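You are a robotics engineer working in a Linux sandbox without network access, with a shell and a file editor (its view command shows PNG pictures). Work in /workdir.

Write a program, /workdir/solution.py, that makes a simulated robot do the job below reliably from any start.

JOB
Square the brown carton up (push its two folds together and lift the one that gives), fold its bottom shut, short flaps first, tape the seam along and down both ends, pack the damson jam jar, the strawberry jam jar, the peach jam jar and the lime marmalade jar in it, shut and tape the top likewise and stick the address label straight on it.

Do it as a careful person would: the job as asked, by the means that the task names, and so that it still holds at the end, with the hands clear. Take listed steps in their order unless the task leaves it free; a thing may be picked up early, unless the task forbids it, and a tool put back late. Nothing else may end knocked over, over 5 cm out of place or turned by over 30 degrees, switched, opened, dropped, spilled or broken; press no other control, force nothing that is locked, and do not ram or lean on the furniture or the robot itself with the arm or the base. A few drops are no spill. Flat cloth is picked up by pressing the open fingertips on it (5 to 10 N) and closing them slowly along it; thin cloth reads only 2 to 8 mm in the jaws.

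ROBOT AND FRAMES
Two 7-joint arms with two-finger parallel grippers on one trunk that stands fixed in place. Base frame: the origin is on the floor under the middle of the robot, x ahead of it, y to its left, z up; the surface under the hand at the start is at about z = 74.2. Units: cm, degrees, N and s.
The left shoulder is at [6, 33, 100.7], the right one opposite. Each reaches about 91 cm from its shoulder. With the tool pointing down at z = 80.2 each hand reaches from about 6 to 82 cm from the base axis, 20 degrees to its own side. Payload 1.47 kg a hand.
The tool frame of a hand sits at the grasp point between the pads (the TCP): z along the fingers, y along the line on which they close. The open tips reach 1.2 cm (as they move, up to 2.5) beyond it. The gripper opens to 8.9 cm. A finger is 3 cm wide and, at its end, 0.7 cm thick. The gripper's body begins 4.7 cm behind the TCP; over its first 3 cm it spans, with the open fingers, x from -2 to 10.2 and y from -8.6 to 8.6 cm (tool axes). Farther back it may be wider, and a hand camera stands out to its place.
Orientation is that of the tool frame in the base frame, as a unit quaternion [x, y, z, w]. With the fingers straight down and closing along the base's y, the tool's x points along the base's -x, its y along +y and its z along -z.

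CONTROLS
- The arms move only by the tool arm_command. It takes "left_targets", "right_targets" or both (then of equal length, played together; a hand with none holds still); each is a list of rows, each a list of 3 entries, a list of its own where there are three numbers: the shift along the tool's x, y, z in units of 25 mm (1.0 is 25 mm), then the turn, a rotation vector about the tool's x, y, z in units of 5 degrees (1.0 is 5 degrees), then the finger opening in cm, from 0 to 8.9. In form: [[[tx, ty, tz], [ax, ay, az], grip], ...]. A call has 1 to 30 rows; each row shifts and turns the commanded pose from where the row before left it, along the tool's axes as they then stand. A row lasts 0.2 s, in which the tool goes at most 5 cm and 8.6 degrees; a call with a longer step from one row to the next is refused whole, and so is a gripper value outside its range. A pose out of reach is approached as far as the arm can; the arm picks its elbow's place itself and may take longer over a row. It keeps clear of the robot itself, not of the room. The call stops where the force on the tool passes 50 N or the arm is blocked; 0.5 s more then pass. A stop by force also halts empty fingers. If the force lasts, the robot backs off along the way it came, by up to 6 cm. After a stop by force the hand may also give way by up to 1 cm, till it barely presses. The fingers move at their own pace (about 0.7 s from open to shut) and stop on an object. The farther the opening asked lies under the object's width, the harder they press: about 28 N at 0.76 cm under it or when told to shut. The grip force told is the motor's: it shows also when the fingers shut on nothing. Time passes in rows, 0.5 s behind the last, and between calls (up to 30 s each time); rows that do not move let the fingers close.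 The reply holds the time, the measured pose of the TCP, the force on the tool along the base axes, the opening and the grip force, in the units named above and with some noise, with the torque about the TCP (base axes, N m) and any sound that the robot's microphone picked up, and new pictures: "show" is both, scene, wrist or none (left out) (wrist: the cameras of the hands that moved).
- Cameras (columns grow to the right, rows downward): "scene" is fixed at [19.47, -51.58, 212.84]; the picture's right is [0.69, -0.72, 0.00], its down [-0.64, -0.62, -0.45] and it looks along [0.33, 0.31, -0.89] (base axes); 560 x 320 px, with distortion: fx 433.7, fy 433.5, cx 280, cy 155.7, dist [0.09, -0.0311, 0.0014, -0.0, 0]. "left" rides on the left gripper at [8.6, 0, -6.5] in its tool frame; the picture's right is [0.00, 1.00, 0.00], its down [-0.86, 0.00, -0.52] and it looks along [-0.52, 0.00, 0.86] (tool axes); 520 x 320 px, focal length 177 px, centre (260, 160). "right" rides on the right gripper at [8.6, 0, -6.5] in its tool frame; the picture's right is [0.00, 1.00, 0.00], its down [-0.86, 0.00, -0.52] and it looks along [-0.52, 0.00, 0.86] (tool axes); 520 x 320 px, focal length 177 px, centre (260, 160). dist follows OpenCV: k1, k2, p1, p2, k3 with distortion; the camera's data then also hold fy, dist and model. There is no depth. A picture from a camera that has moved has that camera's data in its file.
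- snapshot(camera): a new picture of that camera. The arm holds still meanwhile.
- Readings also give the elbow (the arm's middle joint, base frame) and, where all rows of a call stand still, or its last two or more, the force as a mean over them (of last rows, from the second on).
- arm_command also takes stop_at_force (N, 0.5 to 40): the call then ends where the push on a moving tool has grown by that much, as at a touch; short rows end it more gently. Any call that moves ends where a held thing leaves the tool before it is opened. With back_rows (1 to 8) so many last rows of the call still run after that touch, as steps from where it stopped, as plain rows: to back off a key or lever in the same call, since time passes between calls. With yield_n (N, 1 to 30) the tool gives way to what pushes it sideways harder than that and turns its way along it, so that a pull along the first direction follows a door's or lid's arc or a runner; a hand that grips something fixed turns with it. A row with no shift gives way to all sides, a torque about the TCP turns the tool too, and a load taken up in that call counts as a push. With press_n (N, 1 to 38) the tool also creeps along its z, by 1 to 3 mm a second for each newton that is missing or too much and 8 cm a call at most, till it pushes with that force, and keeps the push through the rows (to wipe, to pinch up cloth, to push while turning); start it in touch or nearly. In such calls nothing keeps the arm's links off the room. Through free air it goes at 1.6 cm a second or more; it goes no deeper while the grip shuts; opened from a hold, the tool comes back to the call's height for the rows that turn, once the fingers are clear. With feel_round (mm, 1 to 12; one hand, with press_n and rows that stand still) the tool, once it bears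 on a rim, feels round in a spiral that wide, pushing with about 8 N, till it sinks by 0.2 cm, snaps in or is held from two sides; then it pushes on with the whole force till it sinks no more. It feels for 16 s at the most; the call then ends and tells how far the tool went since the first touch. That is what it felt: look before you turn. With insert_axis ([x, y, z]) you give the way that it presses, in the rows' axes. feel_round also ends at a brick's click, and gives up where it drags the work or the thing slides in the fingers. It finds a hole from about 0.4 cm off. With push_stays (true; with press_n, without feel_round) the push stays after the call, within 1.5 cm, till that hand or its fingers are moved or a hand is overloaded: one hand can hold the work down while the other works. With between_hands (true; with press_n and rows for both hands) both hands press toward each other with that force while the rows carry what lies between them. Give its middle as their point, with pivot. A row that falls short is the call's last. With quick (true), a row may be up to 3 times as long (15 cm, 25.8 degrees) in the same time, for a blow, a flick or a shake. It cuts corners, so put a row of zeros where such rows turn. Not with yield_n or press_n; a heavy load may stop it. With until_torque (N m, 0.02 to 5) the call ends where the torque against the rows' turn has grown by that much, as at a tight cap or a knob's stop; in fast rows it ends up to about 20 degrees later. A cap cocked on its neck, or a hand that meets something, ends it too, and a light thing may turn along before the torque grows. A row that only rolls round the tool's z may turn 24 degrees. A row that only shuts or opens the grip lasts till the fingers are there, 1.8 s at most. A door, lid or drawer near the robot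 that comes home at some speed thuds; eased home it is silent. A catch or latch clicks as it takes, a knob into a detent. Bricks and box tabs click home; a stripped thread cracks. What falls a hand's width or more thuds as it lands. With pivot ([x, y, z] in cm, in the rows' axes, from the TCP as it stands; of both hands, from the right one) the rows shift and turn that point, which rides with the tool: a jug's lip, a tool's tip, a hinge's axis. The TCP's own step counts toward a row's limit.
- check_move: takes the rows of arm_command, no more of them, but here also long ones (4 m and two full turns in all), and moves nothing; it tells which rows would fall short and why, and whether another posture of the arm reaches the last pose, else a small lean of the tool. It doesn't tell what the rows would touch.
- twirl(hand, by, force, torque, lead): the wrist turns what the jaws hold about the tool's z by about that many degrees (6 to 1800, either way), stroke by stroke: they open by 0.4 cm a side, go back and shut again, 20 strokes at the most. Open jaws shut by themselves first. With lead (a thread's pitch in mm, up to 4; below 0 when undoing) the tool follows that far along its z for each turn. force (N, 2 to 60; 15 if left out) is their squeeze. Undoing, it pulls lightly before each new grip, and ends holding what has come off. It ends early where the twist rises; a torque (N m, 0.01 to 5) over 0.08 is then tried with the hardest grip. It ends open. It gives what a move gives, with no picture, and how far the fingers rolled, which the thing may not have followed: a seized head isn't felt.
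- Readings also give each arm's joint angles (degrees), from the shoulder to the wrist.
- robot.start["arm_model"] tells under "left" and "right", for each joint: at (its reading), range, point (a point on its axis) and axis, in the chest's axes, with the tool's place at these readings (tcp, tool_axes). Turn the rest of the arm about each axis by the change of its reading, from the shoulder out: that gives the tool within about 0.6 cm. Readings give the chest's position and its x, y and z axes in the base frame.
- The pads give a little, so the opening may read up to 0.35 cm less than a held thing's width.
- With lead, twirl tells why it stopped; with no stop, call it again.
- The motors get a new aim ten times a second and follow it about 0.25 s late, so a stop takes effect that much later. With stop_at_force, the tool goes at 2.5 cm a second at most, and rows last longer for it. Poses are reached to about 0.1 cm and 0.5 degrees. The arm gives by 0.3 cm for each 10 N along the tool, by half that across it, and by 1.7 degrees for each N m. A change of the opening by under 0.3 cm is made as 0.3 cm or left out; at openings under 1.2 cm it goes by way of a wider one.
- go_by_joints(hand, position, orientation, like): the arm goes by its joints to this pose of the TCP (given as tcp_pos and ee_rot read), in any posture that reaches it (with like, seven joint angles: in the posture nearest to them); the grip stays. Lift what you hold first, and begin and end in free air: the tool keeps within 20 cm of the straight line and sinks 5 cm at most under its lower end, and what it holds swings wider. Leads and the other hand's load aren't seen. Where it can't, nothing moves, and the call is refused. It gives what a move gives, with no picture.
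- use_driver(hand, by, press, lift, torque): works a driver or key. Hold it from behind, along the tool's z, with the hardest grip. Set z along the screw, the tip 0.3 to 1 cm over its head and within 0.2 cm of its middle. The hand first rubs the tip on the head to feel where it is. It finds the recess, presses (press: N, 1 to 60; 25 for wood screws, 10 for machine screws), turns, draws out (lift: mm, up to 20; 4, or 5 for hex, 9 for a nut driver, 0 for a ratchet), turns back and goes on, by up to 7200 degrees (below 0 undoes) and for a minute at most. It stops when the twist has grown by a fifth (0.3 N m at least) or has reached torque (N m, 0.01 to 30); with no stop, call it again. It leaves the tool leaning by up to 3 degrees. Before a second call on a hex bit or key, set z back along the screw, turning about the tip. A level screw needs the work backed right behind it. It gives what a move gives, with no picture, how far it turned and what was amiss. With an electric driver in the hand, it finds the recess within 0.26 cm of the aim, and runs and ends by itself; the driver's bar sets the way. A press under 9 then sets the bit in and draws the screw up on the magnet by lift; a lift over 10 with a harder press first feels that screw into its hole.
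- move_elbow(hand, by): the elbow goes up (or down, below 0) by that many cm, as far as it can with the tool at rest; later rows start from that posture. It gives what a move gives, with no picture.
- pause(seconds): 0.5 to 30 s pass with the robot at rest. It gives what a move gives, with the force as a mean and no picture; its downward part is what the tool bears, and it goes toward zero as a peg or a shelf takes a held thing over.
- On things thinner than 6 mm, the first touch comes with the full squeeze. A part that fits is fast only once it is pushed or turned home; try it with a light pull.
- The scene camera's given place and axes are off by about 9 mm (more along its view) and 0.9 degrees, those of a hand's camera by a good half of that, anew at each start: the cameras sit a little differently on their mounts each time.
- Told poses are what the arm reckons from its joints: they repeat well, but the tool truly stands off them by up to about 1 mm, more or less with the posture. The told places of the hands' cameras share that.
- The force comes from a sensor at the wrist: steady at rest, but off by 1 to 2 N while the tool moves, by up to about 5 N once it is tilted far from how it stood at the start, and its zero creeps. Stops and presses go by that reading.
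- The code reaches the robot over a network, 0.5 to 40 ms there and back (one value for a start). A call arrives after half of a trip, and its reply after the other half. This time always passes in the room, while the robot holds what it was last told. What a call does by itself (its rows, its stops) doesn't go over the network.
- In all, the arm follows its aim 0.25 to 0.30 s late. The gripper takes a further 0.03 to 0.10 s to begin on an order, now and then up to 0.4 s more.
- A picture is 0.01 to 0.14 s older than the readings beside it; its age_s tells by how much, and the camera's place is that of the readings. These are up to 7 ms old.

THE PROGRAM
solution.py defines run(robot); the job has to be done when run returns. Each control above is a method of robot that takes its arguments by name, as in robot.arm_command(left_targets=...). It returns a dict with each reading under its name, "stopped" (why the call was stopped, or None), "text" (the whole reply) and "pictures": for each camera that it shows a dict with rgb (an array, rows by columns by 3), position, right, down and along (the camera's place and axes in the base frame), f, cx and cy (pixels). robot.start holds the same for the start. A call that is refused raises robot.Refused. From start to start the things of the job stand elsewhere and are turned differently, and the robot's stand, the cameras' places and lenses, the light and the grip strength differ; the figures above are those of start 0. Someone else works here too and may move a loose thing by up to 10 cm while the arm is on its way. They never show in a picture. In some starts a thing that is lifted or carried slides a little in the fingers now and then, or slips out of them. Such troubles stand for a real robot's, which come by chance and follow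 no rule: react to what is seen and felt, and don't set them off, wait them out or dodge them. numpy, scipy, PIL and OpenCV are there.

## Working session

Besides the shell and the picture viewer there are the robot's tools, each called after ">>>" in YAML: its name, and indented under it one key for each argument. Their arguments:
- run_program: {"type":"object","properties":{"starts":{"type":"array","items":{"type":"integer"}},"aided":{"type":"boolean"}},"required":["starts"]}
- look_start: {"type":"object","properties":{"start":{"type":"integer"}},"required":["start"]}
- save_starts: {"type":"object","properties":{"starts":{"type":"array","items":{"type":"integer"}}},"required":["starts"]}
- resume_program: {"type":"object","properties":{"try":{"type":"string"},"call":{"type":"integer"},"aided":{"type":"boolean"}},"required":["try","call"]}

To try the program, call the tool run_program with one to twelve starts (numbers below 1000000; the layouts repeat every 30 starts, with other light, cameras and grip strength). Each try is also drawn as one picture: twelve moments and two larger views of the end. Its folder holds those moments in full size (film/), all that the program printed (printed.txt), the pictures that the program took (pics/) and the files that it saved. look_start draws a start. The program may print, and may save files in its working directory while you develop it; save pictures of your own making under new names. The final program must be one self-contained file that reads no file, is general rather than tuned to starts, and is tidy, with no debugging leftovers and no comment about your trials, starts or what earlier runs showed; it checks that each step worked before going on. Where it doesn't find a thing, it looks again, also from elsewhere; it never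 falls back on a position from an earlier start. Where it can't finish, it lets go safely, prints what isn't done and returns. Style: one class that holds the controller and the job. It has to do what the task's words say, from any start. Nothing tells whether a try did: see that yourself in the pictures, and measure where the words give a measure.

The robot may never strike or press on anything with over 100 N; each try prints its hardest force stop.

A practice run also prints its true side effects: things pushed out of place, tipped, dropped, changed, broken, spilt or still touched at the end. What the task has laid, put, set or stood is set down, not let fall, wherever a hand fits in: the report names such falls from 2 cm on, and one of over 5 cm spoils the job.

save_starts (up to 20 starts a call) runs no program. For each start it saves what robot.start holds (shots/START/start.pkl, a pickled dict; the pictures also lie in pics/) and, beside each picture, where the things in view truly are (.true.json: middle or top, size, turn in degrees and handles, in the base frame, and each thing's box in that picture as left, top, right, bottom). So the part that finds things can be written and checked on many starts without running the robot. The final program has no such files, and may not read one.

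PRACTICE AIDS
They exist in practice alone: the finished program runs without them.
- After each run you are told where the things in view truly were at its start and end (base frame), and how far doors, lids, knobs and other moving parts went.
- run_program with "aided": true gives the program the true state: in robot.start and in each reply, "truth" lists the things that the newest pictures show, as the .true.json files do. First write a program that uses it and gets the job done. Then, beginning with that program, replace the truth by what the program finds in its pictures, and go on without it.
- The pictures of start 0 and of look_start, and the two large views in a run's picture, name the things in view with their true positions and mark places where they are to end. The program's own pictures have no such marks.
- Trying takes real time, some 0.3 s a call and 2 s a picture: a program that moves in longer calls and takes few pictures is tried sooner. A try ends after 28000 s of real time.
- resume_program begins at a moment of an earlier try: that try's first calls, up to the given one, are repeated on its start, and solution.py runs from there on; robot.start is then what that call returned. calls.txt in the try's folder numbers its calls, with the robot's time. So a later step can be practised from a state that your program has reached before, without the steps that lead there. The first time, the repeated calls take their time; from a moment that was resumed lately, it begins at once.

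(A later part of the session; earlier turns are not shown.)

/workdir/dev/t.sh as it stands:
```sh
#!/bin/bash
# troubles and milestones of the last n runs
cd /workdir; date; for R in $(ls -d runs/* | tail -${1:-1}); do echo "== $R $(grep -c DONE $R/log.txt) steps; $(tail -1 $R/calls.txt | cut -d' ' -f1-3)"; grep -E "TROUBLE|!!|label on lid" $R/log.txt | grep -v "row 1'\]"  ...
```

```bash
cd /workdir; dev/t.sh 11 170 8; wc -l dev/p*.py
```

```text
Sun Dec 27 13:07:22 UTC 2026
== runs/090_start253 13 steps; 599 1092.1 s
594 label on lid [-0.26  0.14] 0.3
== runs/090_start257 10 steps; 422 738.9 s
355 TROUBLE the fingers missed the lime marmalade jar
372 TROUBLE the lime marmalade jar is out of reach
  (+3 alike)
Stopped because the lime marmalade jar is out of reach. Not done: packing the lime marmalade jar, sh
== runs/090_start258 13 steps; 589 1096.8 s
  !! 463  ['left hand : row 13 (row 13: the arm is stretched; short by 2.6 cm and 0.0 degrees)'] [[15, 88, 103, 27, 120, -51, -155], [22, -12, -14, 134, 53, 13, 89]]
  !! 509 go_by_joints the robot refused a move (it found no way there; nothing moved)
587 label on lid [-0.23 -0.26] -0.25
  (+2 alike)
== runs/090_start259 13 steps; 617 1137.6 s
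612 label on lid [-0.24  0.03] 0.14
== runs/090_start261 13 steps; 600 1099.1 s
595 label on lid [-0.12 -0.44] -0.77
== runs/090_start262 4 steps; 853 1318.7 s
148 TROUBLE the tape gun hangs askew in the fingers
  (+29 alike)
Stopped because the tape gun hangs askew in the fingers. Not done: shutting and taping its bottom, t
== runs/090_start263 13 steps; 587 1097.4 s
  !! 506 go_by_joints the robot refused a move (it found no way there; nothing moved)
585 label on lid [-0.08 -0.22] 0.18
  (+2 alike)
== runs/090_start264 13 steps; 640 1168.4 s
  !! 271 go_by_joints the robot refused a move (it found no way there; nothing moved)
370 TROUBLE the fingers missed the peach jam jar
  !! 567 go_by_joints the robot refused a move (it found no way there; nothing moved)
637 label on lid [-0.27 -0.01] -0.11
== runs/090_start265 13 steps; 613 1110.5 s
608 label on lid [-0.41 -0.33] -0.5
== runs/090_start266 13 steps; 584 1100.1 s
579 label on lid [-0.19  0.17] -0.28
== runs/090_start267 13 steps; 624 1165.5 s
307 TROUBLE the fingers missed the damson jam jar
  !! 545 go_by_joints the robot refused a move (it found no way there; nothing moved)
622 label on lid [-0.06  0.08] 1.05
  (+2 alike)
  143 dev/p0_head.py
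  183 dev/p0_shapes.py
  209 dev/p1_motion.py
  309 dev/p2_vision.py
  360 dev/p3_box.py
  194 dev/p4_tape.py
  142 dev/p5_jars.py
  110 dev/p6_label.py
  127 dev/p7_run.py
 1777 total
```

```bash
cd /workdir; cat dev/p0_head.py dev/p0_shapes.py dev/p1_motion.py
```

```text
"""Square up a flat carton, tape its bottom, pack four jars, tape its top and stick the label on.

Units are cm, degrees and N in the robot's base frame. A pose is (TCP position, tool axes, finger opening).
The carton's frame: u runs along its length from its left end to its right end, v across it away from the
robot; s, t and h are distances along u, v and upward from the middle of its walls.
"""
import contextlib
import functools
import itertools
import re

import cv2
import numpy as np
from scipy.ndimage import binary_fill_holes
from scipy.optimize import approx_fprime, least_squares
from scipy.spatial.transform import Rotation

X, Y, Z = np.eye(3)
HANDS = ('left', 'right')
SIDE = {'left': 1, 'right': -1}

# The robot.
SHOULDER = {'left': np.array([6, 33, 100.7]), 'right': np.array([6, -33, 100.7])}
CAMERA_PLACE, CAMERA_TILT = np.array([8.6, 0, -6.5]), -31
WRIST_LENGTH = 24.7
ARM_GIVE, WRIST_GIVE = 0.05, 2.8e-4  # cm for each N, and radians for each N cm
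DOWN = np.diag([1.0, -1.0, -1.0])  # fingers down, camera on the far side
REST = {'left': np.array([38.0, 36, 112]), 'right': np.array([46.0, -36, 114])}
ELBOW_UP = [0, -10, 0, 110, 0, 80, 0]
ELBOW_FOR_TAPING = [-32, 10, 3, 100, 0, 60, -30]
WRIST_ROLLED = [-15, 3, 20, 105, 38, 25, 88]
LEFT_POSTURE = {'pinching': [-25, 25, 65, 125, 15, -10, -24], 'pressing': [45, 35, 3, 92, 45, -5, -50],
                'anchoring': [40, 40, -15, 95, 95, 42, -32], 'looking': [42, 5, 5, 148, 8, -45, -5]}
ELBOW_WIDE = {'left': [-30, 70, 75, 120, 0, -40, -65], 'right': [-75, 65, 70, 130, 0, -5, -75]}

# The table and its packing mat.
TABLE_TOP, MAT_TOP, MAT_HALF_SIZE = 74.0, 74.2, np.array([16, 22, 0])

# The carton. Heights are from the middle of its walls.
HALF_LENGTH, HALF_WIDTH, FLAP, CARD = 10.0, 7.0, 7.0, 0.38
SHORT_HINGE, LONG_HINGE, LID = 4.2, 4.58, 4.96
FLAT_HALF_LENGTH = 17.2
ROLL = -70  # how far from upright the hands are rolled when they begin a quarter turn of the carton
MIDDLE_HEIGHT = {'flat': 0.55, 'lying': 7.38, 'on flaps': 11.58, 'upright': 4.96}

# The tape gun, from the middle of its outline: along it toward the roller, and across it toward the roll.
GUN_GRIP, GUN_ROLLER, GUN_ROLL = np.array([-5.2, -1.74, 0.25]), np.array([14.1, -5.0, 0]), np.array([4.1, 0.95, 0])
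GUN_HEIGHT, GUN_LEAN, GUN_SAG, ROLLER_RADIUS, EDGE_RADIUS = 76.9, 42, 46.5, 1.2, 1.55
ROLLER_AT_WALL = HALF_LENGTH + CARD + ROLLER_RADIUS
GUN_WAY = ((14.6, 4, 3), (11.6, -6, 3), (11.6, 0, 3), (9.3, 1.2, 18), (2.5, 1.2, 18), (-8.8, 1.2, 48), (-11.6, 0, 54),
           (-11.6, -6.8, 54))  # the roller's s, its height over the lid, and the handle's tilt

# The jars, and their places in the carton.
JARS = ('damson jam jar', 'strawberry jam jar', 'peach jam jar', 'lime marmalade jar')
JAR_RADIUS, LID_RADIUS, JAR_HEIGHT, JAR_GRIP_HEIGHT = 2.5, 2.0, 6.2, 4.7
JAR_SLOTS = ((-3.9, 2.9, 22), (3.9, 2.9, 22), (-3.9, -2.9, 0), (3.9, -2.9, 0))  # s, t, and the hand's tilt

# The label: how far its stripe is from its near end, how deep it is gripped, and by what angle it droops.
LABEL_HALF_SIZE, LABEL_HEIGHT, LABEL_STRIPE, LABEL_GRIP, LABEL_DROOP = np.array([5.7, 4.6, 0]), 81.5, 4.5, 1.5, 6

GOOD_FIT = 0.88  # how well the carton's outline has to agree with a picture

# Ranges of hue, each with a least saturation, chroma and brightness.
COLOURS = {'card': [(12, 52, 0, 0.115, 0), (28, 70, 0, 0.08, 0.93)], 'mat': [(114, 190, 0.2, 0, 0.12)],
           'red': [(-15, 15, 0.45, 0.1, 0), (-20, 8, 0.2, 0, 0.8)],
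           'damson jam jar': [(255, 335, 0.33, 0, 0.12), (255, 335, 0.2, 0, 0.65)],
           'strawberry jam jar': [(-15, 10, 0.36, 0, 0.12), (-15, 8, 0.2, 0, 0.75)],
           'peach jam jar': [(11, 27, 0.25, 0, 0.4), (27, 32.5, 0.5, 0, 0.38), (22, 32.5, 0.74, 0, 0.2),
                             (32.5, 42, 0.5, 0, 0.93)],
           'lime marmalade jar': [(58, 120, 0.33, 0, 0.28), (70, 130, 0.14, 0, 0.6), (75, 118, 0.45, 0, 0.12)]}


def sin(degrees):
    return np.sin(np.radians(degrees))


def cos(degrees):
    return np.cos(np.radians(degrees))


def unit(vector):
    return np.asarray(vector, float) / np.linalg.norm(vector)


def heading(degrees):
    return np.array([cos(degrees), sin(degrees), 0.0])


def bearing(vector):
    return np.degrees(np.arctan2(vector[1], vector[0]))


def turned(axis, degrees):
    return cv2.Rodrigues(unit(axis) * np.radians(degrees))[0]


def turn_vector(matrix):
    return np.degrees(cv2.Rodrigues(matrix)[0].ravel())


def tool_axes(fingers, camera):
    """Tool axes with the fingers along one direction and the camera's side toward another."""
    z = unit(fingers)
    x = unit(camera - z * (camera @ z))
    return np.column_stack([x, np.cross(z, x), z])


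def leaning(toward, tilt, camera):
    """Tool axes with the fingers down and the wrist leaning toward a level direction."""
    return tool_axes(-sin(tilt) * unit(toward) - cos(tilt) * Z, camera)


def finger_reach(opening):
    """How far the fingertips stand beyond the TCP."""
    return 1.2 + 1.3 * np.sqrt(max(0.0, 1 - (opening / 8.9) ** 2.2))


def by_tips(tips, axes, opening=0.0):
    return tips - finger_reach(opening) * axes[:, 2], axes, opening


def moved(pose, shift):
    return (pose[0] + shift, *pose[1:])


def swing_and_twist(hand, axes):
    """Tool axes as a swing of the fingers from straight down and a twist about them, within the wrist's range."""
    across = np.cross(-Z, axes[:, 2])
    size = np.linalg.norm(across)
    swing = across / size * np.arctan2(size, -axes[2, 2]) if size > 1e-9 else np.zeros(3)
    rest = DOWN @ cv2.Rodrigues(swing)[0].T @ axes
    twist = bearing(rest[:, 0])
    return swing, twist + 360 * SIDE[hand] * (twist * SIDE[hand] < -172)


def reach_left_over(hand, pose):
    """How much farther the arm could stretch at this pose."""
    arm = pose[0] - WRIST_LENGTH * pose[1][:, 2] - SHOULDER[hand]
    along = unit(arm) @ pose[1][:, 2]
    return np.sqrt(64.9 ** 2 - (7.6 * along) ** 2) + 7.6 * np.sqrt(1 - along ** 2) - np.linalg.norm(arm)



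# A solid is a set of points that stands for its convex hull, and a shape is a list of solids.

def block(middle, half, axes=np.eye(3)):
    return middle + (np.array(list(itertools.product((-1, 1), repeat=3))) * half) @ axes.T


def drum(middle, radius, half_height):
    return np.array([middle + radius * heading(angle) + height * Z
                     for angle in range(0, 360, 10) for height in (-half_height, half_height)])


def placed(shape, place, axes):
    return [place + solid @ axes.T for solid in shape]


def carton_shape(stance, skew, leans):
    """The carton about its middle, with its end walls `skew` out of square.

    `leans` tells, for its bottom and its top, how far the short flaps, the near and the far long flap lean in.
    """
    if stance == 'flat':
        return [block(-0.1 * Z, [FLAT_HALF_LENGTH, LONG_HINGE + FLAP, 0.45])]
    shape, short, long = [], (HALF_LENGTH, HALF_WIDTH, SHORT_HINGE), (HALF_WIDTH, HALF_LENGTH, LONG_HINGE)
    for out, (apart, half, hinge), which in ((X, short, 0), (-X, short, 0), (-Y, long, 1), (Y, long, 2)):
        along = np.cross(Z, out)
        shape.append(block((apart + CARD / 2) * out, [half + CARD, CARD / 2, LONG_HINGE],
                           np.column_stack([along, out, Z])))
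        for end, lean in zip((-Z, Z), leans[:, which]):
            flap, face = cos(lean) * end - sin(lean) * out, sin(lean) * end + cos(lean) * out
            shape.append(block(apart * out + hinge * end + FLAP / 2 * flap + CARD / 2 * face,
                               [half, CARD / 2, FLAP / 2], np.column_stack([along, face, flap])))
    turn = turned(X, {'upright': 0, 'lying': 90, 'on flaps': 180}[stance])
    return placed(shape, np.zeros(3), turn @ np.column_stack([X, sin(skew) * X + cos(skew) * Y, Z]))


def gun_shape():
    """The red parts of the tape gun: the core of its roll and its handle."""
    return [drum(GUN_ROLL + 2.6 * Z, 3.7, 0.05), block([-9.2, GUN_GRIP[1], GUN_GRIP[2]], [6.1, 1.05, 1.4])]


def hand_shape(opening):
    """The two fingers, their links, and then the rest of the hand."""
    return ([block([0, side * (opening / 2 + 0.8), finger_reach(opening) - 3], [1.9, 1.3, 3.5]) for side in (-1, 1)]
            + [block([0, side * (opening / 4 + 4), -4.5], [2.2, 2.6, 2.2]) for side in (-1, 1)]
            + [block([0, 0, -16], [5, 6, 11.5]), block([8, 0, -7.5], [3, 5, 2.5])])


def hand_outline(opening):
    """Points on the outside of a hand and its wrist."""
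    tip, links = finger_reach(opening), 5 + 3.6 * opening / 8.9
    parts = [((-1.5, 1.5), (opening / 2 + 0.7,), (tip,)),
             ((-1.5, 1.5), (opening / 2 + 1.2,), tip - np.arange(1.5, 6, 1.5)),
             ((-1.8, 1.8), (links,), (-4.3, -6)), ((-2.3, 2.3), (0, 2.6, 5.2), (-4.7,)), ((-6,), (2,), (-9, -12)),
             ((-3.8, 0, 3.8), (0, 4), (-9, -12, -15)), ((7, 10.2), (0, 2.3, 4.5), (-5.5, -9)),
             ((-4.8, 0, 4.8), (0, 4.5), (-18, -21, -24, -27))]
    return np.array([(x, side * y, z) for part in parts for x, y, z in itertools.product(*part) for side in (-1, 1)])


def project(view, points):
    local = (points - view['place']) @ view['axes']
    return view['centre'] + view['f'] * local[..., :2] / np.maximum(local[..., 2:], 0.5)


def rays(view, pixels):
    return np.insert((pixels - view['centre']) / view['f'], 2, 1, axis=-1) @ view['axes'].T


def on_level(view, pixels, height):
    """Where the rays through some pixels meet a level plane."""
    along = rays(view, pixels)
    return view['place'] + along * (height - view['place'][2]) / np.minimum(along[..., 2:], -1e-3)


def drawn(view, shape):
    """How much of each pixel a shape covers."""
    rows, columns = view['hsv'].shape[:2]
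    canvas = np.zeros((2 * rows, 2 * columns), np.uint8)
    for solid in shape:
        if ((solid - view['place']) @ view['axes'][:, 2]).max() > 1:
            cv2.fillConvexPoly(canvas, cv2.convexHull(np.int32(32 * project(view, solid) - 8)), 255, shift=4)
    return cv2.resize(canvas, (columns, rows), interpolation=cv2.INTER_AREA).astype(np.float32) / 255


def coloured(view, colour):
    hue, saturation, value = cv2.split(view['hsv'])
    return np.any([((hue - first) % 360 < last - first) & (saturation >= palest) & (saturation * value >= chroma)
                   & (value > least) for first, last, palest, chroma, least in COLOURS[colour]], axis=0)


def colourless(view):
    return (view['hsv'][..., 1] < 0.24) & (view['hsv'][..., 2] > 0.12)


def whitening(pixels):
    """The factors for red, green and blue that make most of some pixels grey, but for the darkest and brightest."""
    pixels = pixels[(pixels.min(-1) > 0.1) & (pixels.max(-1) < 0.95)]
    return np.float32(np.median(pixels.mean(1, keepdims=True) / pixels, axis=0))


def balanced(rgb, white):
    """Hue and saturation as under white light, and brightness. An overexposed channel counts as the strongest."""
    whitened = rgb * white
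    hsv = cv2.cvtColor(np.where(rgb > 0.97, whitened.max(-1, keepdims=True), whitened), cv2.COLOR_RGB2HSV)
    return np.dstack([hsv[..., :2], rgb.max(-1)])


def grown(mask, pixels):
    return cv2.dilate(mask.astype(np.uint8), np.ones((2 * pixels + 1,) * 2, np.uint8)) > 0


def patches(mask, least):
    """The pixels of each connected patch of a mask, the largest first."""
    _, labels, stats, _ = cv2.connectedComponentsWithStats(grown(~grown(~mask, 1), 1).astype(np.uint8))
    order = [index for index in 1 + np.argsort(-stats[1:, 4]) if stats[index, 4] >= least]
    return [np.argwhere(labels == index)[:, ::-1] + 0.5 for index in order]


def corrected(view, error):
    """A view with its camera shifted along, and turned about, its own axes."""
    return {**view, 'place': view['place'] + view['axes'] @ error[:3],
            'axes': view['axes'] @ cv2.Rodrigues(np.radians(error[3:]))[0]}


def mount_errors(views):
    """How the hands' cameras must sit on their mounts for the rays to the same spots in different views to meet."""
    def gaps(one, other, pixels, other_pixels):
        base = unit(other['place'] - one['place'])
        a, b = (along / np.linalg.norm(along, axis=1, keepdims=True)
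                for along in (rays(one, pixels), rays(other, other_pixels)))
        across_a, across_b = np.cross(base, a), np.cross(base, b)
        return one['f'] * (across_a * b).sum(1) / np.sqrt((across_a ** 2 + across_b ** 2).sum(1))

    def misfit(errors):
        true = [corrected(view, errors[:6] if view['hand'] == 'left' else errors[6:]) for view in views]
        return np.concatenate([gaps(true[i], true[j], a, b) for i, j, a, b in pairs] + [0.5 * errors])

    finder, pairs = cv2.SIFT_create(contrastThreshold=0.01, enable_precise_upscale=True), []
    spots = [finder.detectAndCompute(np.uint8(255 * view['rgb'].mean(2)), np.uint8(view['clear'])) for view in views]
    for i, j in itertools.combinations(range(len(views)), 2):
        alike = [spots[i][0][best.queryIdx].pt + spots[j][0][best.trainIdx].pt
                 for best, second in cv2.BFMatcher().knnMatch(spots[i][1], spots[j][1], k=2)
                 if best.distance < 0.75 * second.distance]
        if len(alike) >= 8 and np.linalg.norm(views[i]['place'] - views[j]['place']) > 5:
            a, b = np.hsplit(np.array(alike) + 0.5, 2)
            near = abs(gaps(views[i], views[j], a, b)) < 8
            pairs.append((i, j, a[near], b[near]))
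    errors = np.zeros(12)
    for scale in (2, 0.3):
        errors = least_squares(misfit, errors, loss='cauchy', f_scale=scale).x
    return {'left': errors[:6], 'right': errors[6:]}


def fit(targets, model, guess, spread, blurs=(12, 5, 2)):
    """The values with which a model's outlines lie best on what pictures show, and how well they agree (0 to 1).

    A target is (pixels that show the thing, pixels that count); the model gives a drawing for each target.
    `spread` says how far the values may be from the guess, in cm or degrees.
    """
    def misfit(values, blur):
        parts = [cv2.resize((drawing - seen) * counts, None, fx=1.5 / blur, fy=1.5 / blur, interpolation=cv2.INTER_AREA)
                 for drawing, (seen, counts) in zip(model(values), targets)]
        parts = [cv2.GaussianBlur(part, (0, 0), 1.5).ravel() for part in parts]
        return np.r_[np.concatenate(parts) * np.sqrt(blur), (values - guess) / spread]

    best = np.array(guess, float)
    for blur in blurs:
        steps = np.eye(len(best)) * 0.2 * np.sqrt(blur)
        for _ in range(6):
            slopes = np.column_stack([(misfit(best + step, blur) - misfit(best - step, blur)) / (2 * step.max())
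                                      for step in steps])
            change = np.linalg.lstsq(slopes, -misfit(best, blur), rcond=None)[0]
            best += change
            if np.abs(change).max() < 0.02 * blur:
                break
    both = either = 0
    for drawing, (seen, counts) in zip(model(best), targets):
        inside = drawing > 0.5
        near = grown(inside, 1 + int(0.1 * np.sqrt(inside.sum()))) & counts
        both += (inside & seen & counts).sum()
        either += max(((inside | seen) & near).sum(), 0.4 * inside.sum(), 30)
    return best, both / either



class Trouble(Exception):
    """A step did not work."""


class Refusal(Trouble):
    """The robot refused a call."""


class Slipped(Trouble):
    """What a hand carried has left it."""


class CartonPacker:
    def __init__(self, robot):
        self.robot = robot
        self.reading = dict(robot.start)
        self.aim = {hand: (*self.pose(hand), 0.0 if self.reading[hand + '_finger_force'] > 10
                           else min(8.9, self.opening(hand))) for hand in HANDS}
        self.camera_error = self.white = None
        self.held = self.taken_at = self.mat = self.label = None
        self.gun = self.gun_home = self.gun_lean = self.gun_axes = self.roller = None
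        self.middle, self.u, self.v, self.skew, self.leans = np.zeros(3), -Y, X, 0, np.zeros((2, 3))
        self.stance, self.possible_stances = 'flat', set()
        self.label_in_hand = self.label_laid = False
        self.jars, self.lifted, self.packed, self.tried_grasps, self.sounds = {}, set(), {}, [], ''

    # ---------------------------------------------------------------- readings and motion

    def call(self, control, **arguments):
        try:
            reply = getattr(self.robot, control)(**arguments)
        except self.robot.Refused as refusal:
            raise Refusal(f'the robot refused a move ({refusal})') from None
        self.reading.update(reply)
        self.sounds += reply.get('heard') or ''
        return reply

    def pose(self, hand):
        return (np.array(self.reading[hand + '_tcp_pos'], float),
                Rotation.from_quat(self.reading[hand + '_ee_rot']).as_matrix())

    def opening(self, hand):
        return self.reading[hand + '_gripper_width']

    def force(self, hand):
        return np.array(self.reading[hand + '_contact_force'], float)

    def tips(self, hand):
        position, axes = self.pose(hand)
        return position + finger_reach(min(8.9, self.opening(hand))) * axes[:, 2]

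    def path(self, ways, step, turn, rows, on):
        """The poses, row by row, that take each hand through its waypoints."""
        paths = {hand: [self.aim[hand] if on else (*self.pose(hand), self.aim[hand][2])] for hand in ways}
        for index in range(max(map(len, ways.values()))):
            legs, count = {}, rows
            for hand, way in ways.items():
                start, given = paths[hand][-1], (*way[min(index, len(way) - 1)], None, None)
                end = [old if new is None else new for old, new in zip(start, given)]
                (swing0, twist0), (swing1, twist1) = (swing_and_twist(hand, pose[1]) for pose in (start, end))
                degrees = np.degrees(np.linalg.norm(swing1 - swing0)) + abs(twist1 - twist0)
                if degrees < 40:
                    degrees = 1.05 * np.linalg.norm(turn_vector(start[1].T @ end[1]))
                count = max(count, int(np.ceil(max(np.linalg.norm(end[0] - start[0]) / step, degrees / turn))))
                legs[hand] = np.r_[start[0], swing0, twist0], np.r_[end[0], swing1, twist1], end[2]
            for hand, (first, last, opening) in legs.items():
                for row in np.linspace(first, last, count + 1)[1:]:
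                    paths[hand].append((row[:3], cv2.Rodrigues(row[3:6])[0] @ DOWN @ turned(Z, row[6]), opening))
        return paths

    @staticmethod
    def rows_of(path):
        return [[(axes.T @ (end - start) / 2.5).tolist(), (turn_vector(axes.T @ end_axes) / 5).tolist(), float(opening)]
                for (start, axes, _), (end, end_axes, opening) in zip(path, path[1:])]

    def move(self, left=None, right=None, step=4.5, turn=8.4, rows=1, hold=0, on=False, must=True, **options):
        """Take the hands through poses; a part left out or None stays. Tells whether they got there untouched.

        The way starts from the measured pose, or with `on` from the last aim, which keeps a push as it is.
        Without `must`, it is no trouble if a hand stops short.
        """
        ways = {hand: way if isinstance(way, list) else [way]
                for hand, way in zip(HANDS, (left, right)) if way is not None}
        paths = {hand: path + path[-1:] * hold for hand, path in self.path(ways, step, turn, rows, on).items()}
        while min(map(len, paths.values())) > 1:
            parts = {hand: path[:31] for hand, path in paths.items()}
            reply = self.call('arm_command', **{hand + '_targets': self.rows_of(part) for hand, part in parts.items()},
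                              **options)
            stop, short = reply['stopped'] or '', 'out of reach' in reply['text']
            self.aim.update({hand: part[-1] for hand, part in parts.items()})
            for hand in HANDS if stop else parts if short or 'press_n' in options else ():
                self.aim[hand] = (*self.pose(hand), self.aim[hand][2])
            self.check_hold()
            if 'left the tool' in stop:
                row = int(re.search(r'row (\d+)', stop).group(1))
                paths = self.path({hand: path[row:] for hand, path in paths.items()}, step, turn, 1, False)
            elif stop or short:
                self.need(not (must and short), 'a hand could not reach its place')
                self.need(not must or 'stop_at_force' in options, 'a hand met something in its way')
                return False
            else:
                paths = {hand: path[30:] for hand, path in paths.items()}
        return True

    def shift(self, hand, by, **options):
        start = self.aim[hand] if options.get('on') else self.pose(hand)
        return self.move(**{hand: (start[0] + by,)}, **options)

    def grip(self, hand, opening):
        self.move(**{hand: (None, None, opening)}, on=True)
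        return self.opening(hand)

    def bear(self, hand, push, free, travel=2.0):
        """Feel ahead till the hand pushes with a force and nothing sideways, by the reading `free` of no touch."""
        start, size = self.aim[hand][0], np.linalg.norm(push)
        for _ in range(14):
            felt, fingers = free - self.force(hand), self.aim[hand][1][:, 2]
            missing = push - felt
            if np.linalg.norm(missing) < max(1.0, 0.15 * size):
                return True
            if np.linalg.norm(self.pose(hand)[0] - start) > travel:
                break
            step = 0.06 * missing - 0.035 * fingers * (fingers @ missing)
            if felt @ push < size:
                step = 0.4 * push / size
            self.shift(hand, step / max(1, np.linalg.norm(step) / 0.7), step=0.5, hold=1, on=True, must=False)
        return felt @ push > 0.6 * size ** 2

    @staticmethod
    def raised(hand, pose, height):
        """A pose brought to a height, and drawn toward the shoulder as far as the arm's length asks."""
        pose = (np.r_[pose[0][:2], height], *pose[1:])
        while reach_left_over(hand, pose) < 2.5:
            pose = moved(pose, unit((SHOULDER[hand] - pose[0]) * [1, 1, 0]))
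        return pose

    def rise(self, hand, height):
        if self.pose(hand)[0][2] < height - 1:
            self.move(**{hand: self.raised(hand, self.pose(hand), height)}, must=False)

    def tool_at(self, hand, angles):
        """Where the tool would be with the arm's joints at these angles."""
        model = self.robot.start['arm_model'][hand]
        position, axes = np.array(model['tcp']), np.transpose(model['tool_axes'])
        for at, point, axis, angle in list(zip(model['at'], model['point'], model['axis'], angles))[::-1]:
            turn = turned(axis, angle - at)
            position, axes = point + turn @ (position - point), turn @ axes
        return position + self.reading['chest position'], axes

    def angles_after(self, hand, angles, poses):
        """The joint angles with which the arm ends a way, given that it always turns its joints as little as it can."""
        def miss(angles):
            position, axes = self.tool_at(hand, angles)
            return np.r_[pose[0] - position, turn_vector(pose[1] @ axes.T)]

        for pose in poses:
            for _ in range(2):
                slopes = approx_fprime(angles, miss, 0.01)
                angles = angles - slopes.T @ np.linalg.solve(slopes @ slopes.T + 1e-5 * np.eye(6), miss(angles))
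        return angles

    def bend_toward(self, hand, like):
        """Lead the tool along the way that it would go if the joints turned evenly to some angles, but not low.

        The wrist's bend changes last: to pass through straight while the forearm rolls would end in another posture.
        """
        for joints in (np.arange(7) != 5, np.arange(7) == 5):
            for parts in (3, 2, 1):
                now = np.array(self.reading[hand + '_joint angles'])
                way = [self.tool_at(hand, now + joints * (like - now) * f / parts) for f in (1 / 3, 2 / 3, 1)]
                way = [(np.r_[position[:2], max(position[2], 105)], axes) for position, axes in way]
                self.move(**{hand: way}, must=False)

    def go_by_joints(self, hand, pose, like):
        reply = self.call('go_by_joints', hand=hand, position=pose[0].tolist(), like=list(like),
                          orientation=Rotation.from_matrix(pose[1]).as_quat().tolist())
        self.aim[hand] = (*self.pose(hand), self.aim[hand][2])
        self.check_hold()
        self.need(not reply['stopped'], 'a hand met something in its way')

    def go(self, hand, pose, like):
        """Take a hand through free air to a pose, in the arm's posture that is nearest to some joint angles."""
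        self.rise(hand, 107)
        for higher in (0, 1, 2):
            with contextlib.suppress(Refusal):
                return self.go_by_joints(hand, moved(pose, higher * Z), like)
        self.bend_toward(hand, like)
        self.move(**{hand: pose[:2]})

    def carries(self, hand):
        return self.held[1] if self.held and self.held[0] == hand else None

    def check_hold(self):
        """Notice when the fingers have shut on nothing, although they should carry a thing."""
        if self.held and self.opening(self.held[0]) < 1:
            name, self.held = self.held[1], None
            raise Slipped(f'the {name} slipped out of the fingers')

    def rest(self, hand):
        self.go(hand, (REST[hand], DOWN), ELBOW_UP)

    def need(self, condition, trouble):
        if not condition:
            raise Trouble(trouble)

    def mark(self, tag, *values):
        pass
```

```bash
cd /workdir; cat dev/p2_vision.py
```

```text
    # ---------------------------------------------------------------- seeing

    def view(self, hand, picture=None):
        """A hand camera's picture with its true place, and with the pixels that no hand or arm hides."""
        picture = picture or self.call('snapshot', camera=hand)['pictures'][hand]
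        rgb = cv2.GaussianBlur(picture['rgb'].astype(np.float32) / 255, (0, 0), 0.7)
        view = corrected({'hand': hand, 'rgb': rgb, 'hsv': balanced(rgb, self.white[hand]), 'f': picture['f'],
                          'place': np.array(picture['position']), 'centre': np.array([picture['cx'], picture['cy']]),
                          'axes': np.column_stack([picture[axis] for axis in ('right', 'down', 'along')])},
                         self.camera_error[hand])
        other = HANDS[hand == 'left']
        position, axes = self.pose(other)
        forearm = np.vstack([block(joint, 6) for joint in (position - WRIST_LENGTH * axes[:, 2],
                                                           np.array(self.reading[other + '_elbow']))])
        hidden = (placed(hand_shape(min(8.9, self.opening(hand)))[:4], *self.pose(hand))
                  + placed(hand_shape(min(8.9, self.opening(other))), position, axes) + [forearm])
        if self.carries(hand) in JARS:
            hidden += placed([drum(1.5 * Z, 3.2, 4)], *self.pose(hand))
        return {**view, 'clear': drawn(view, hidden) == 0}

    @staticmethod
    def camera_at(hand, target, offset, down=-X):
        """The pose of an open hand whose camera sees a target past the fingers, from as near an offset as it can."""
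        place = target + offset
        while True:
            axes = tool_axes(target - place, down) @ turned(Y, 15 + CAMERA_TILT) @ turned(Z, 180)
            pose = place - axes @ CAMERA_PLACE, axes, 8.9
            spare = reach_left_over(hand, pose)
            if 2.5 < spare < 42:
                return pose
            place = place + unit(SHOULDER[hand] + 10 * Z - place) * (1 if spare < 20 else -1)

    def look(self, hand, target, offset, down=-X):
        self.move(**{hand: self.camera_at(hand, target, offset, down)[:2 if self.carries(hand) else 3]})
        return self.view(hand)

    def look_from_left_end(self, target, offset):
        pose = self.camera_at('left', target, offset, -self.u)
        self.go('left', self.raised('left', pose, max(pose[0][2], 98)), LEFT_POSTURE['looking'])
        view = self.look('left', target, offset, -self.u)
        self.rest('left')
        return view

    def survey(self):
        """Look over the table from several places: find the mat and the jars, and calibrate the hands' cameras."""
        self.camera_error = {hand: np.zeros(6) for hand in HANDS}
        self.white = {hand: whitening(self.robot.start['pictures'][hand]['rgb'] / 255) for hand in HANDS}
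        views = [self.view(hand, self.robot.start['pictures'][hand]) for hand in HANDS]
        for hand in HANDS:
            self.rest(hand)
        for target in ([62, -22, MAT_TOP], [55, -40, MAT_TOP], [55, 0, MAT_TOP]):
            views.append(self.look('right', np.array(target), [-3, 0, 48]))
            self.mat = self.fit_mat(views[-1])
            if self.mat is not None:
                break
        self.need(self.mat is not None, 'the packing mat is not to be seen')
        overview, targets = len(views) - 1, {'left': self.mat + 33 * Y, 'right': self.mat - 17 * Y}
        for offset, twist in (((-5, 4, 29), 60), ((-24, 5, 27), -5), ((-7, 0, 40), -10)):
            for hand, target in targets.items():
                self.go(hand, self.camera_at(hand, target, np.multiply(offset, [1, SIDE[hand], 1]),
                                             -heading(SIDE[hand] * twist)), ELBOW_UP)
            views += [self.view(hand) for hand in HANDS]
        views = self.calibrated(views)
        self.mat = self.fit_mat(views[overview])
        self.mark('mat', self.mat)
        self.set_carton(self.mat, -Y, 'flat')
        self.gun = self.fit_gun(views[-1])
        for view in views[-4::2]:
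            self.label = self.fit_label(view, LABEL_HEIGHT) or self.label
            self.note_jars(view)
        for hand in HANDS:
            self.rest(hand)

    def calibrated(self, views):
        """Set the cameras' errors and tints from the first views, and give these views as they truly are."""
        self.camera_error = mount_errors(views)
        self.mark('calibrated', *self.camera_error.values())
        for hand in HANDS:
            self.white[hand] = whitening(np.vstack([view['rgb'][self.bare_table(view)]
                                                    for view in views if view['hand'] == hand]))
        return [{**corrected(view, self.camera_error[view['hand']]),
                 'hsv': balanced(view['rgb'], self.white[view['hand']])} for view in views]

    def bare_table(self, view):
        """The pixels that show the grey table beside the mat."""
        table, mat = (drawn(view, [block(self.mat, half)]) > 0 for half in ([16, 50, 0], MAT_HALF_SIZE + 2))
        return table & ~mat & view['clear'] & colourless(view)

    @staticmethod
    def fit_mat(view):
        """The middle of the green mat; or None."""
        green = [on_level(view, patch, MAT_TOP) for patch in patches(coloured(view, 'mat'), 300)]
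        if not green or len(green[0]) < 1000:
            return None
        points = np.vstack([part for part in green if np.linalg.norm(part.mean(0) - green[0].mean(0)) < 45])
        covered = grown(coloured(view, 'card') | coloured(view, 'red'), 2)
        values, _ = fit([(coloured(view, 'mat'), view['clear'] & ~covered)],
                        lambda values: [drawn(view, [block(np.r_[values, MAT_TOP], MAT_HALF_SIZE)])],
                        np.percentile(points[:, :2], [0.5, 99.5], axis=0).mean(0), [5, 5])
        return np.r_[values, MAT_TOP]

    def on_table(self, point):
        return abs(point[0] - self.mat[0]) < 19 and -45 < point[1] - self.mat[1] < 56

    def near_mat(self, point):
        return abs(point[0] - self.mat[0]) < 18 and abs(point[1] - self.mat[1]) < 28

    def card_in(self, view):
        """The pixels that show card, and those that tell whether they do."""
        card = grown(~grown(~coloured(view, 'card'), 1), 1)
        card = ~grown(~grown(card, 3), 3)
        counts = view['clear'] & (card | ~binary_fill_holes(card))
        if self.gun:
            counts = counts & (drawn(view, placed([drum(GUN_ROLL, 6, 3)], self.gun[0], turned(Z, self.gun[1]))) == 0)
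        return card, counts

    def free_end(self, stance):
        """Whether it is the bottom (0) or the top (1) whose flaps can be handled."""
        return int(stance == 'upright' or (stance == 'lying' and self.leans[0].min() > 70))

    def fit_carton(self, views, stance, any_flaps):
        """How well the carton, standing so, fits some pictures, and its middle, direction, skew and flaps' leans."""
        def outline(values):
            leans = self.leans.copy()
            leans[self.free_end(stance)] = np.clip(values[4:], -110, 90)
            shape = placed(carton_shape(stance, values[3], leans), np.r_[values[:2], height], turned(Z, values[2]))
            return [drawn(view, shape) for view in views]

        height, targets = MAT_TOP + MIDDLE_HEIGHT[stance], [self.card_in(view) for view in views]
        may_skew = stance in ('flat', 'on flaps') and self.leans[0].min() < 30
        places = [np.r_[self.middle[:2], bearing(self.u)]]
        for patch in patches(np.all(targets[0], axis=0), 1500)[:3]:
            points = on_level(views[0], patch, height + (0 if stance == 'flat' else LID))
            place, size, angle = cv2.minAreaRect(points[:, :2].astype(np.float32))
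            turn = (angle + 90 * (size[1] > size[0]) - bearing(self.u) + 90) % 180 - 90
            if self.near_mat(place):
                places += [np.r_[place, bearing(self.u) + more] for more in (turn, 0)]
        flaps = self.leans[self.free_end(stance)]
        guesses = [flaps] + [[flaps[0], 0, 0], [flaps[0], 45, 45]] * any_flaps
        spread = np.r_[9, 9, 30, 10 if may_skew else 0.3, [0.1 + 40 * any_flaps] * 3]
        best = 0, stance, None
        for place in places:
            for guess in guesses:
                values, agreement = fit(targets, outline, np.r_[place, 0, guess], spread)
                self.mark('carton fit', stance, values, agreement)
                if agreement > best[0] and self.near_mat(values):
                    best = agreement, stance, values
            if best[0] > GOOD_FIT:
                break
        return best

    def find_carton(self, beside_left=False, any_flaps=False):
        """Look where the carton is, in which of the stances that it may have, and on request how its flaps lean.

        From above alone, leaning flaps look like a shift of the carton; so they are looked at from its end too.
        """
        for aside in (0, 0, 8 * Z - 6 * X, 8 * Z - 10 * Y):
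            offset = {'flat': -2 * X + 32 * Z, 'lying': -17 * X + 27 * Z, 'on flaps': -3 * X + 35 * Z,
                      'upright': -1 * X + 41 * Z}[self.stance]
            offset, down = (8 * self.u - 4 * self.v + 28 * Z, -self.v) if beside_left else (offset, -X)
            views = [self.look('right', self.middle, offset + aside, down)]
            if any_flaps:
                views.append(self.look_from_left_end(self.middle + 3 * Z, 20 * Z - 28 * self.u + aside))
            fits = [self.fit_carton(views, stance, any_flaps) for stance in self.possible_stances]
            agreement, stance, values = max(fits, key=lambda one: one[0])
            if agreement > GOOD_FIT - 0.03 * any_flaps:
                before = self.middle
                self.set_carton(values, heading(values[2]), stance)
                if np.linalg.norm(self.middle - before) < 6:
                    self.skew, self.possible_stances = values[3], {stance}
                    if any_flaps:
                        self.free_flaps()[:] = 90 if min(values[5:]) > 70 else np.clip(values[4:], -110, 90)
                    return views[0]
        self.need(False, 'the carton is not to be seen as it should stand')

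    def fit_gun(self, view):
        """The middle and the direction of the tape gun where it lies; or None."""
        def outline(values):
            return [drawn(view, placed(gun_shape(), np.r_[values[:2], GUN_HEIGHT], turned(Z, values[2])))]

        red = coloured(view, 'red')
        parts = [on_level(view, patch, GUN_HEIGHT + 2).mean(0) for patch in patches(red & view['clear'], 150)[:5]]
        found = []
        for core, handle in itertools.permutations(parts, 2):
            if 8 < np.linalg.norm(core - handle) < 16 and self.on_table(core):
                yaw = bearing(core - handle) - 11
                guess = np.r_[(core - turned(Z, yaw) @ GUN_ROLL)[:2], yaw]
                found.append(fit([(red, view['clear'])], outline, guess, [3, 3, 20], (5, 2)))
        values, agreement = max(found, key=lambda one: one[1], default=(None, 0))
        self.mark('gun fit', values, agreement)
        return (np.r_[values[:2], GUN_HEIGHT], values[2]) if agreement > 0.7 else None

    def find_gun(self):
        place = self.gun[0] if self.gun else self.mat - 32 * Y
        for offset in ([-6, 0, 32], [-6, 0, 32], [-10, 0, 45], [-10, 15, 45], [-10, -15, 45]):
            found = self.fit_gun(self.look('right', place, offset))
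            if found and np.linalg.norm(found[0] - place) < 6:
                self.gun = found
                return
            place = found[0] if found else place
        self.need(False, 'the tape gun is not to be seen')

    def find_gun_in_hand(self):
        """Look how the gun hangs between the fingers, and so where its roller is. Tells whether it is well held."""
        view, (position, axes) = self.view('right'), self.pose('right')

        def in_hand(sag, along, deeper):
            turn = turned(Y, -sag) @ DOWN
            return turn @ ([along, 0, deeper] - GUN_GRIP), turn

        def outline(values):
            return [drawn(view, placed(placed(gun_shape()[:1], *in_hand(*values)), position, axes))]

        handle = drawn(view, placed(placed(gun_shape()[1:], *in_hand(GUN_SAG, 0, 0)), position, axes))
        counts = view['clear'] & ~grown(handle > 0, 8)
        values, agreement = fit([(coloured(view, 'red'), counts)], outline, [GUN_SAG, 0, 0], [10, 2, 0.3])
        self.mark('gun in hand', values, agreement)
        place, turn = in_hand(*values)
        self.gun_axes, self.roller = turn @ DOWN, place + turn @ GUN_ROLLER
        return agreement > 0.8 and abs(values[0] - GUN_SAG) < 10 and abs(values[1]) < 2.5

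    def fit_jar(self, view, name):
        """The middle of a jar that stands upright on the table, in full view but for the label's overhang; or None."""
        def outline(values):
            """The lid has the jar's colour, and the glass under it may have."""
            lid = drum(np.r_[values, TABLE_TOP + JAR_HEIGHT - 0.5], LID_RADIUS, 0.5)
            jar = drum(np.r_[values, TABLE_TOP + JAR_HEIGHT / 2], LID_RADIUS, JAR_HEIGHT / 2)
            return [np.maximum(drawn(view, [lid]), drawn(view, [jar]) * (0.3 + 0.5 * seen))]

        seen, counts, found = coloured(view, name) & (view['hsv'][..., 2] > 0.25), view['clear'], []
        hidden = ~np.pad(counts[1:-1, 1:-1], 1)
        if self.label:
            label = block(self.label[0], LABEL_HALF_SIZE + 0.2, turned(Z, self.label[1]))
            counts = counts & (drawn(view, [label]) == 0)
        for patch in patches(seen & counts, 60)[:6]:
            guess = on_level(view, patch, TABLE_TOP + 0.8 * JAR_HEIGHT).mean(0)
            at_carton = all(abs([self.u, self.v] @ (guess - self.middle)) < [HALF_LENGTH + 2, HALF_WIDTH + 2])
            if self.on_table(guess) and not at_carton and not (self.gun and np.linalg.norm(guess - self.gun[0]) < 16):
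                values, agreement = fit([(seen, counts)], outline, guess[:2], [2, 2], (5, 2))
                inside = outline(values)[0] > 0.5
                if (inside & hidden).sum() < 0.01 * inside.sum():
                    found.append((agreement * grown(inside, 3)[tuple(np.int32(patch).T[::-1])].mean(), values))
        agreement, values = max(found, key=lambda one: one[0], default=(0, None))
        self.mark('fit ' + name, values, agreement)
        return np.r_[values, TABLE_TOP + JAR_HEIGHT / 2] if agreement > 0.7 else None

    def note_jars(self, view):
        for name in JARS:
            place = None if name in self.packed else self.fit_jar(view, name)
            if place is not None:
                self.jars[name] = place

    def jar_in_carton(self, view, name):
        """Where in the carton (s, t) a disc like a lid shows a jar's colour more vividly than all round it; or None."""
        grid = np.stack(np.meshgrid(np.arange(-55, 56), np.arange(-40, 41)), axis=-1) / 5
        pixels = np.float32(project(view, self.at(grid[..., :1], grid[..., 1:], JAR_HEIGHT - SHORT_HINGE)) - 0.5)
        chroma = np.float32(coloured(view, name) * view['clear'] * view['hsv'][..., 1] * view['hsv'][..., 2])
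        radius = np.linalg.norm(grid[25:-25, 40:-40], axis=-1)
        disc, ring = (cv2.filter2D(cv2.remap(chroma, pixels, None, cv2.INTER_LINEAR), -1, area / area.sum())
                      for area in (radius < LID_RADIUS - 0.3, (radius > LID_RADIUS + 0.3) & (radius < 3)))
        contrast = (disc - ring) / (disc + 0.1) * (abs(grid) < [HALF_LENGTH - 2, HALF_WIDTH - 2]).all(-1)
        self.mark('lid ' + name, grid.reshape(-1, 2)[contrast.argmax()], contrast.max())
        return grid.reshape(-1, 2)[contrast.argmax()] if contrast.max() > 0.55 else None

    def look_into_carton(self, any_flaps=False):
        """Find the open carton, and note where in it the jars are."""
        view = self.find_carton(any_flaps=any_flaps)
        for name in self.lifted - set(map(self.carries, HANDS)):
            place = self.jar_in_carton(view, name)
            if place is not None:
                self.packed[name] = place
                self.jars.pop(name, None)

    @staticmethod
    def stripes(view, height):
        """The middle and the crosswise direction of each red patch on a level that could be the label's stripe."""
        found = []
        for patch in patches(grown(coloured(view, 'red'), 2), 80)[:8]:
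            points = on_level(view, patch, height)[:, :2]
            variances, directions = np.linalg.eigh(np.cov(points.T))
            width, length = np.sqrt(12 * np.abs(variances))
            if 5 < length < 11 and width < 3.5:
                found.append(np.r_[points.mean(0), (bearing(directions[:, 0]) + 90) % 180 - 90])
        return found

    def fit_label(self, view, height):
        """The middle and the direction of the label, lying level; or None."""
        def outline(values, half=LABEL_HALF_SIZE):
            return [drawn(view, [block(np.r_[values[:2], height], half, turned(Z, values[2]))])]

        found, value = [], view['hsv'][..., 2]
        for guess in filter(self.on_table, self.stripes(view, height)):
            paper = colourless(view) & (value > 0.62 * np.percentile(value[outline(guess)[0] > 0], 80))
            printed = outline(guess, LABEL_HALF_SIZE - [1.2, 0.8, 0])[0] > 0
            found.append(fit([(paper | printed, view['clear'])], outline, guess, [1.5, 1.5, 6], (3, 1.5)))
        values, agreement = max(found, key=lambda one: one[1], default=(None, 0))
        self.mark('label fit', values, agreement)
        return (np.r_[values[:2], height], values[2]) if agreement > 0.7 else None

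    def shows_tape(self, view, stations):
        """Whether the colour at these places (s, h) on the seam is deeper than beside it, and not dark as in a gap."""
        def least(offset, s, h):
            spots = project(view, np.array([self.at(s, t, h) for t in (-offset, offset)]))
            return np.min([cv2.getRectSubPix(view['hsv'], (3, 3), spot).mean((0, 1)) for spot in spots], axis=0)

        seam, beside = (np.array([least(offset, *station) for station in stations]) for offset in (0.5, 5.2))
        self.mark('tape', (seam - beside)[:, 1], (seam / beside)[:, 2].min())
        return all(seam[:, 1] > beside[:, 1] + 0.08) and all(seam[:, 2] > 0.7 * beside[:, 2])
```

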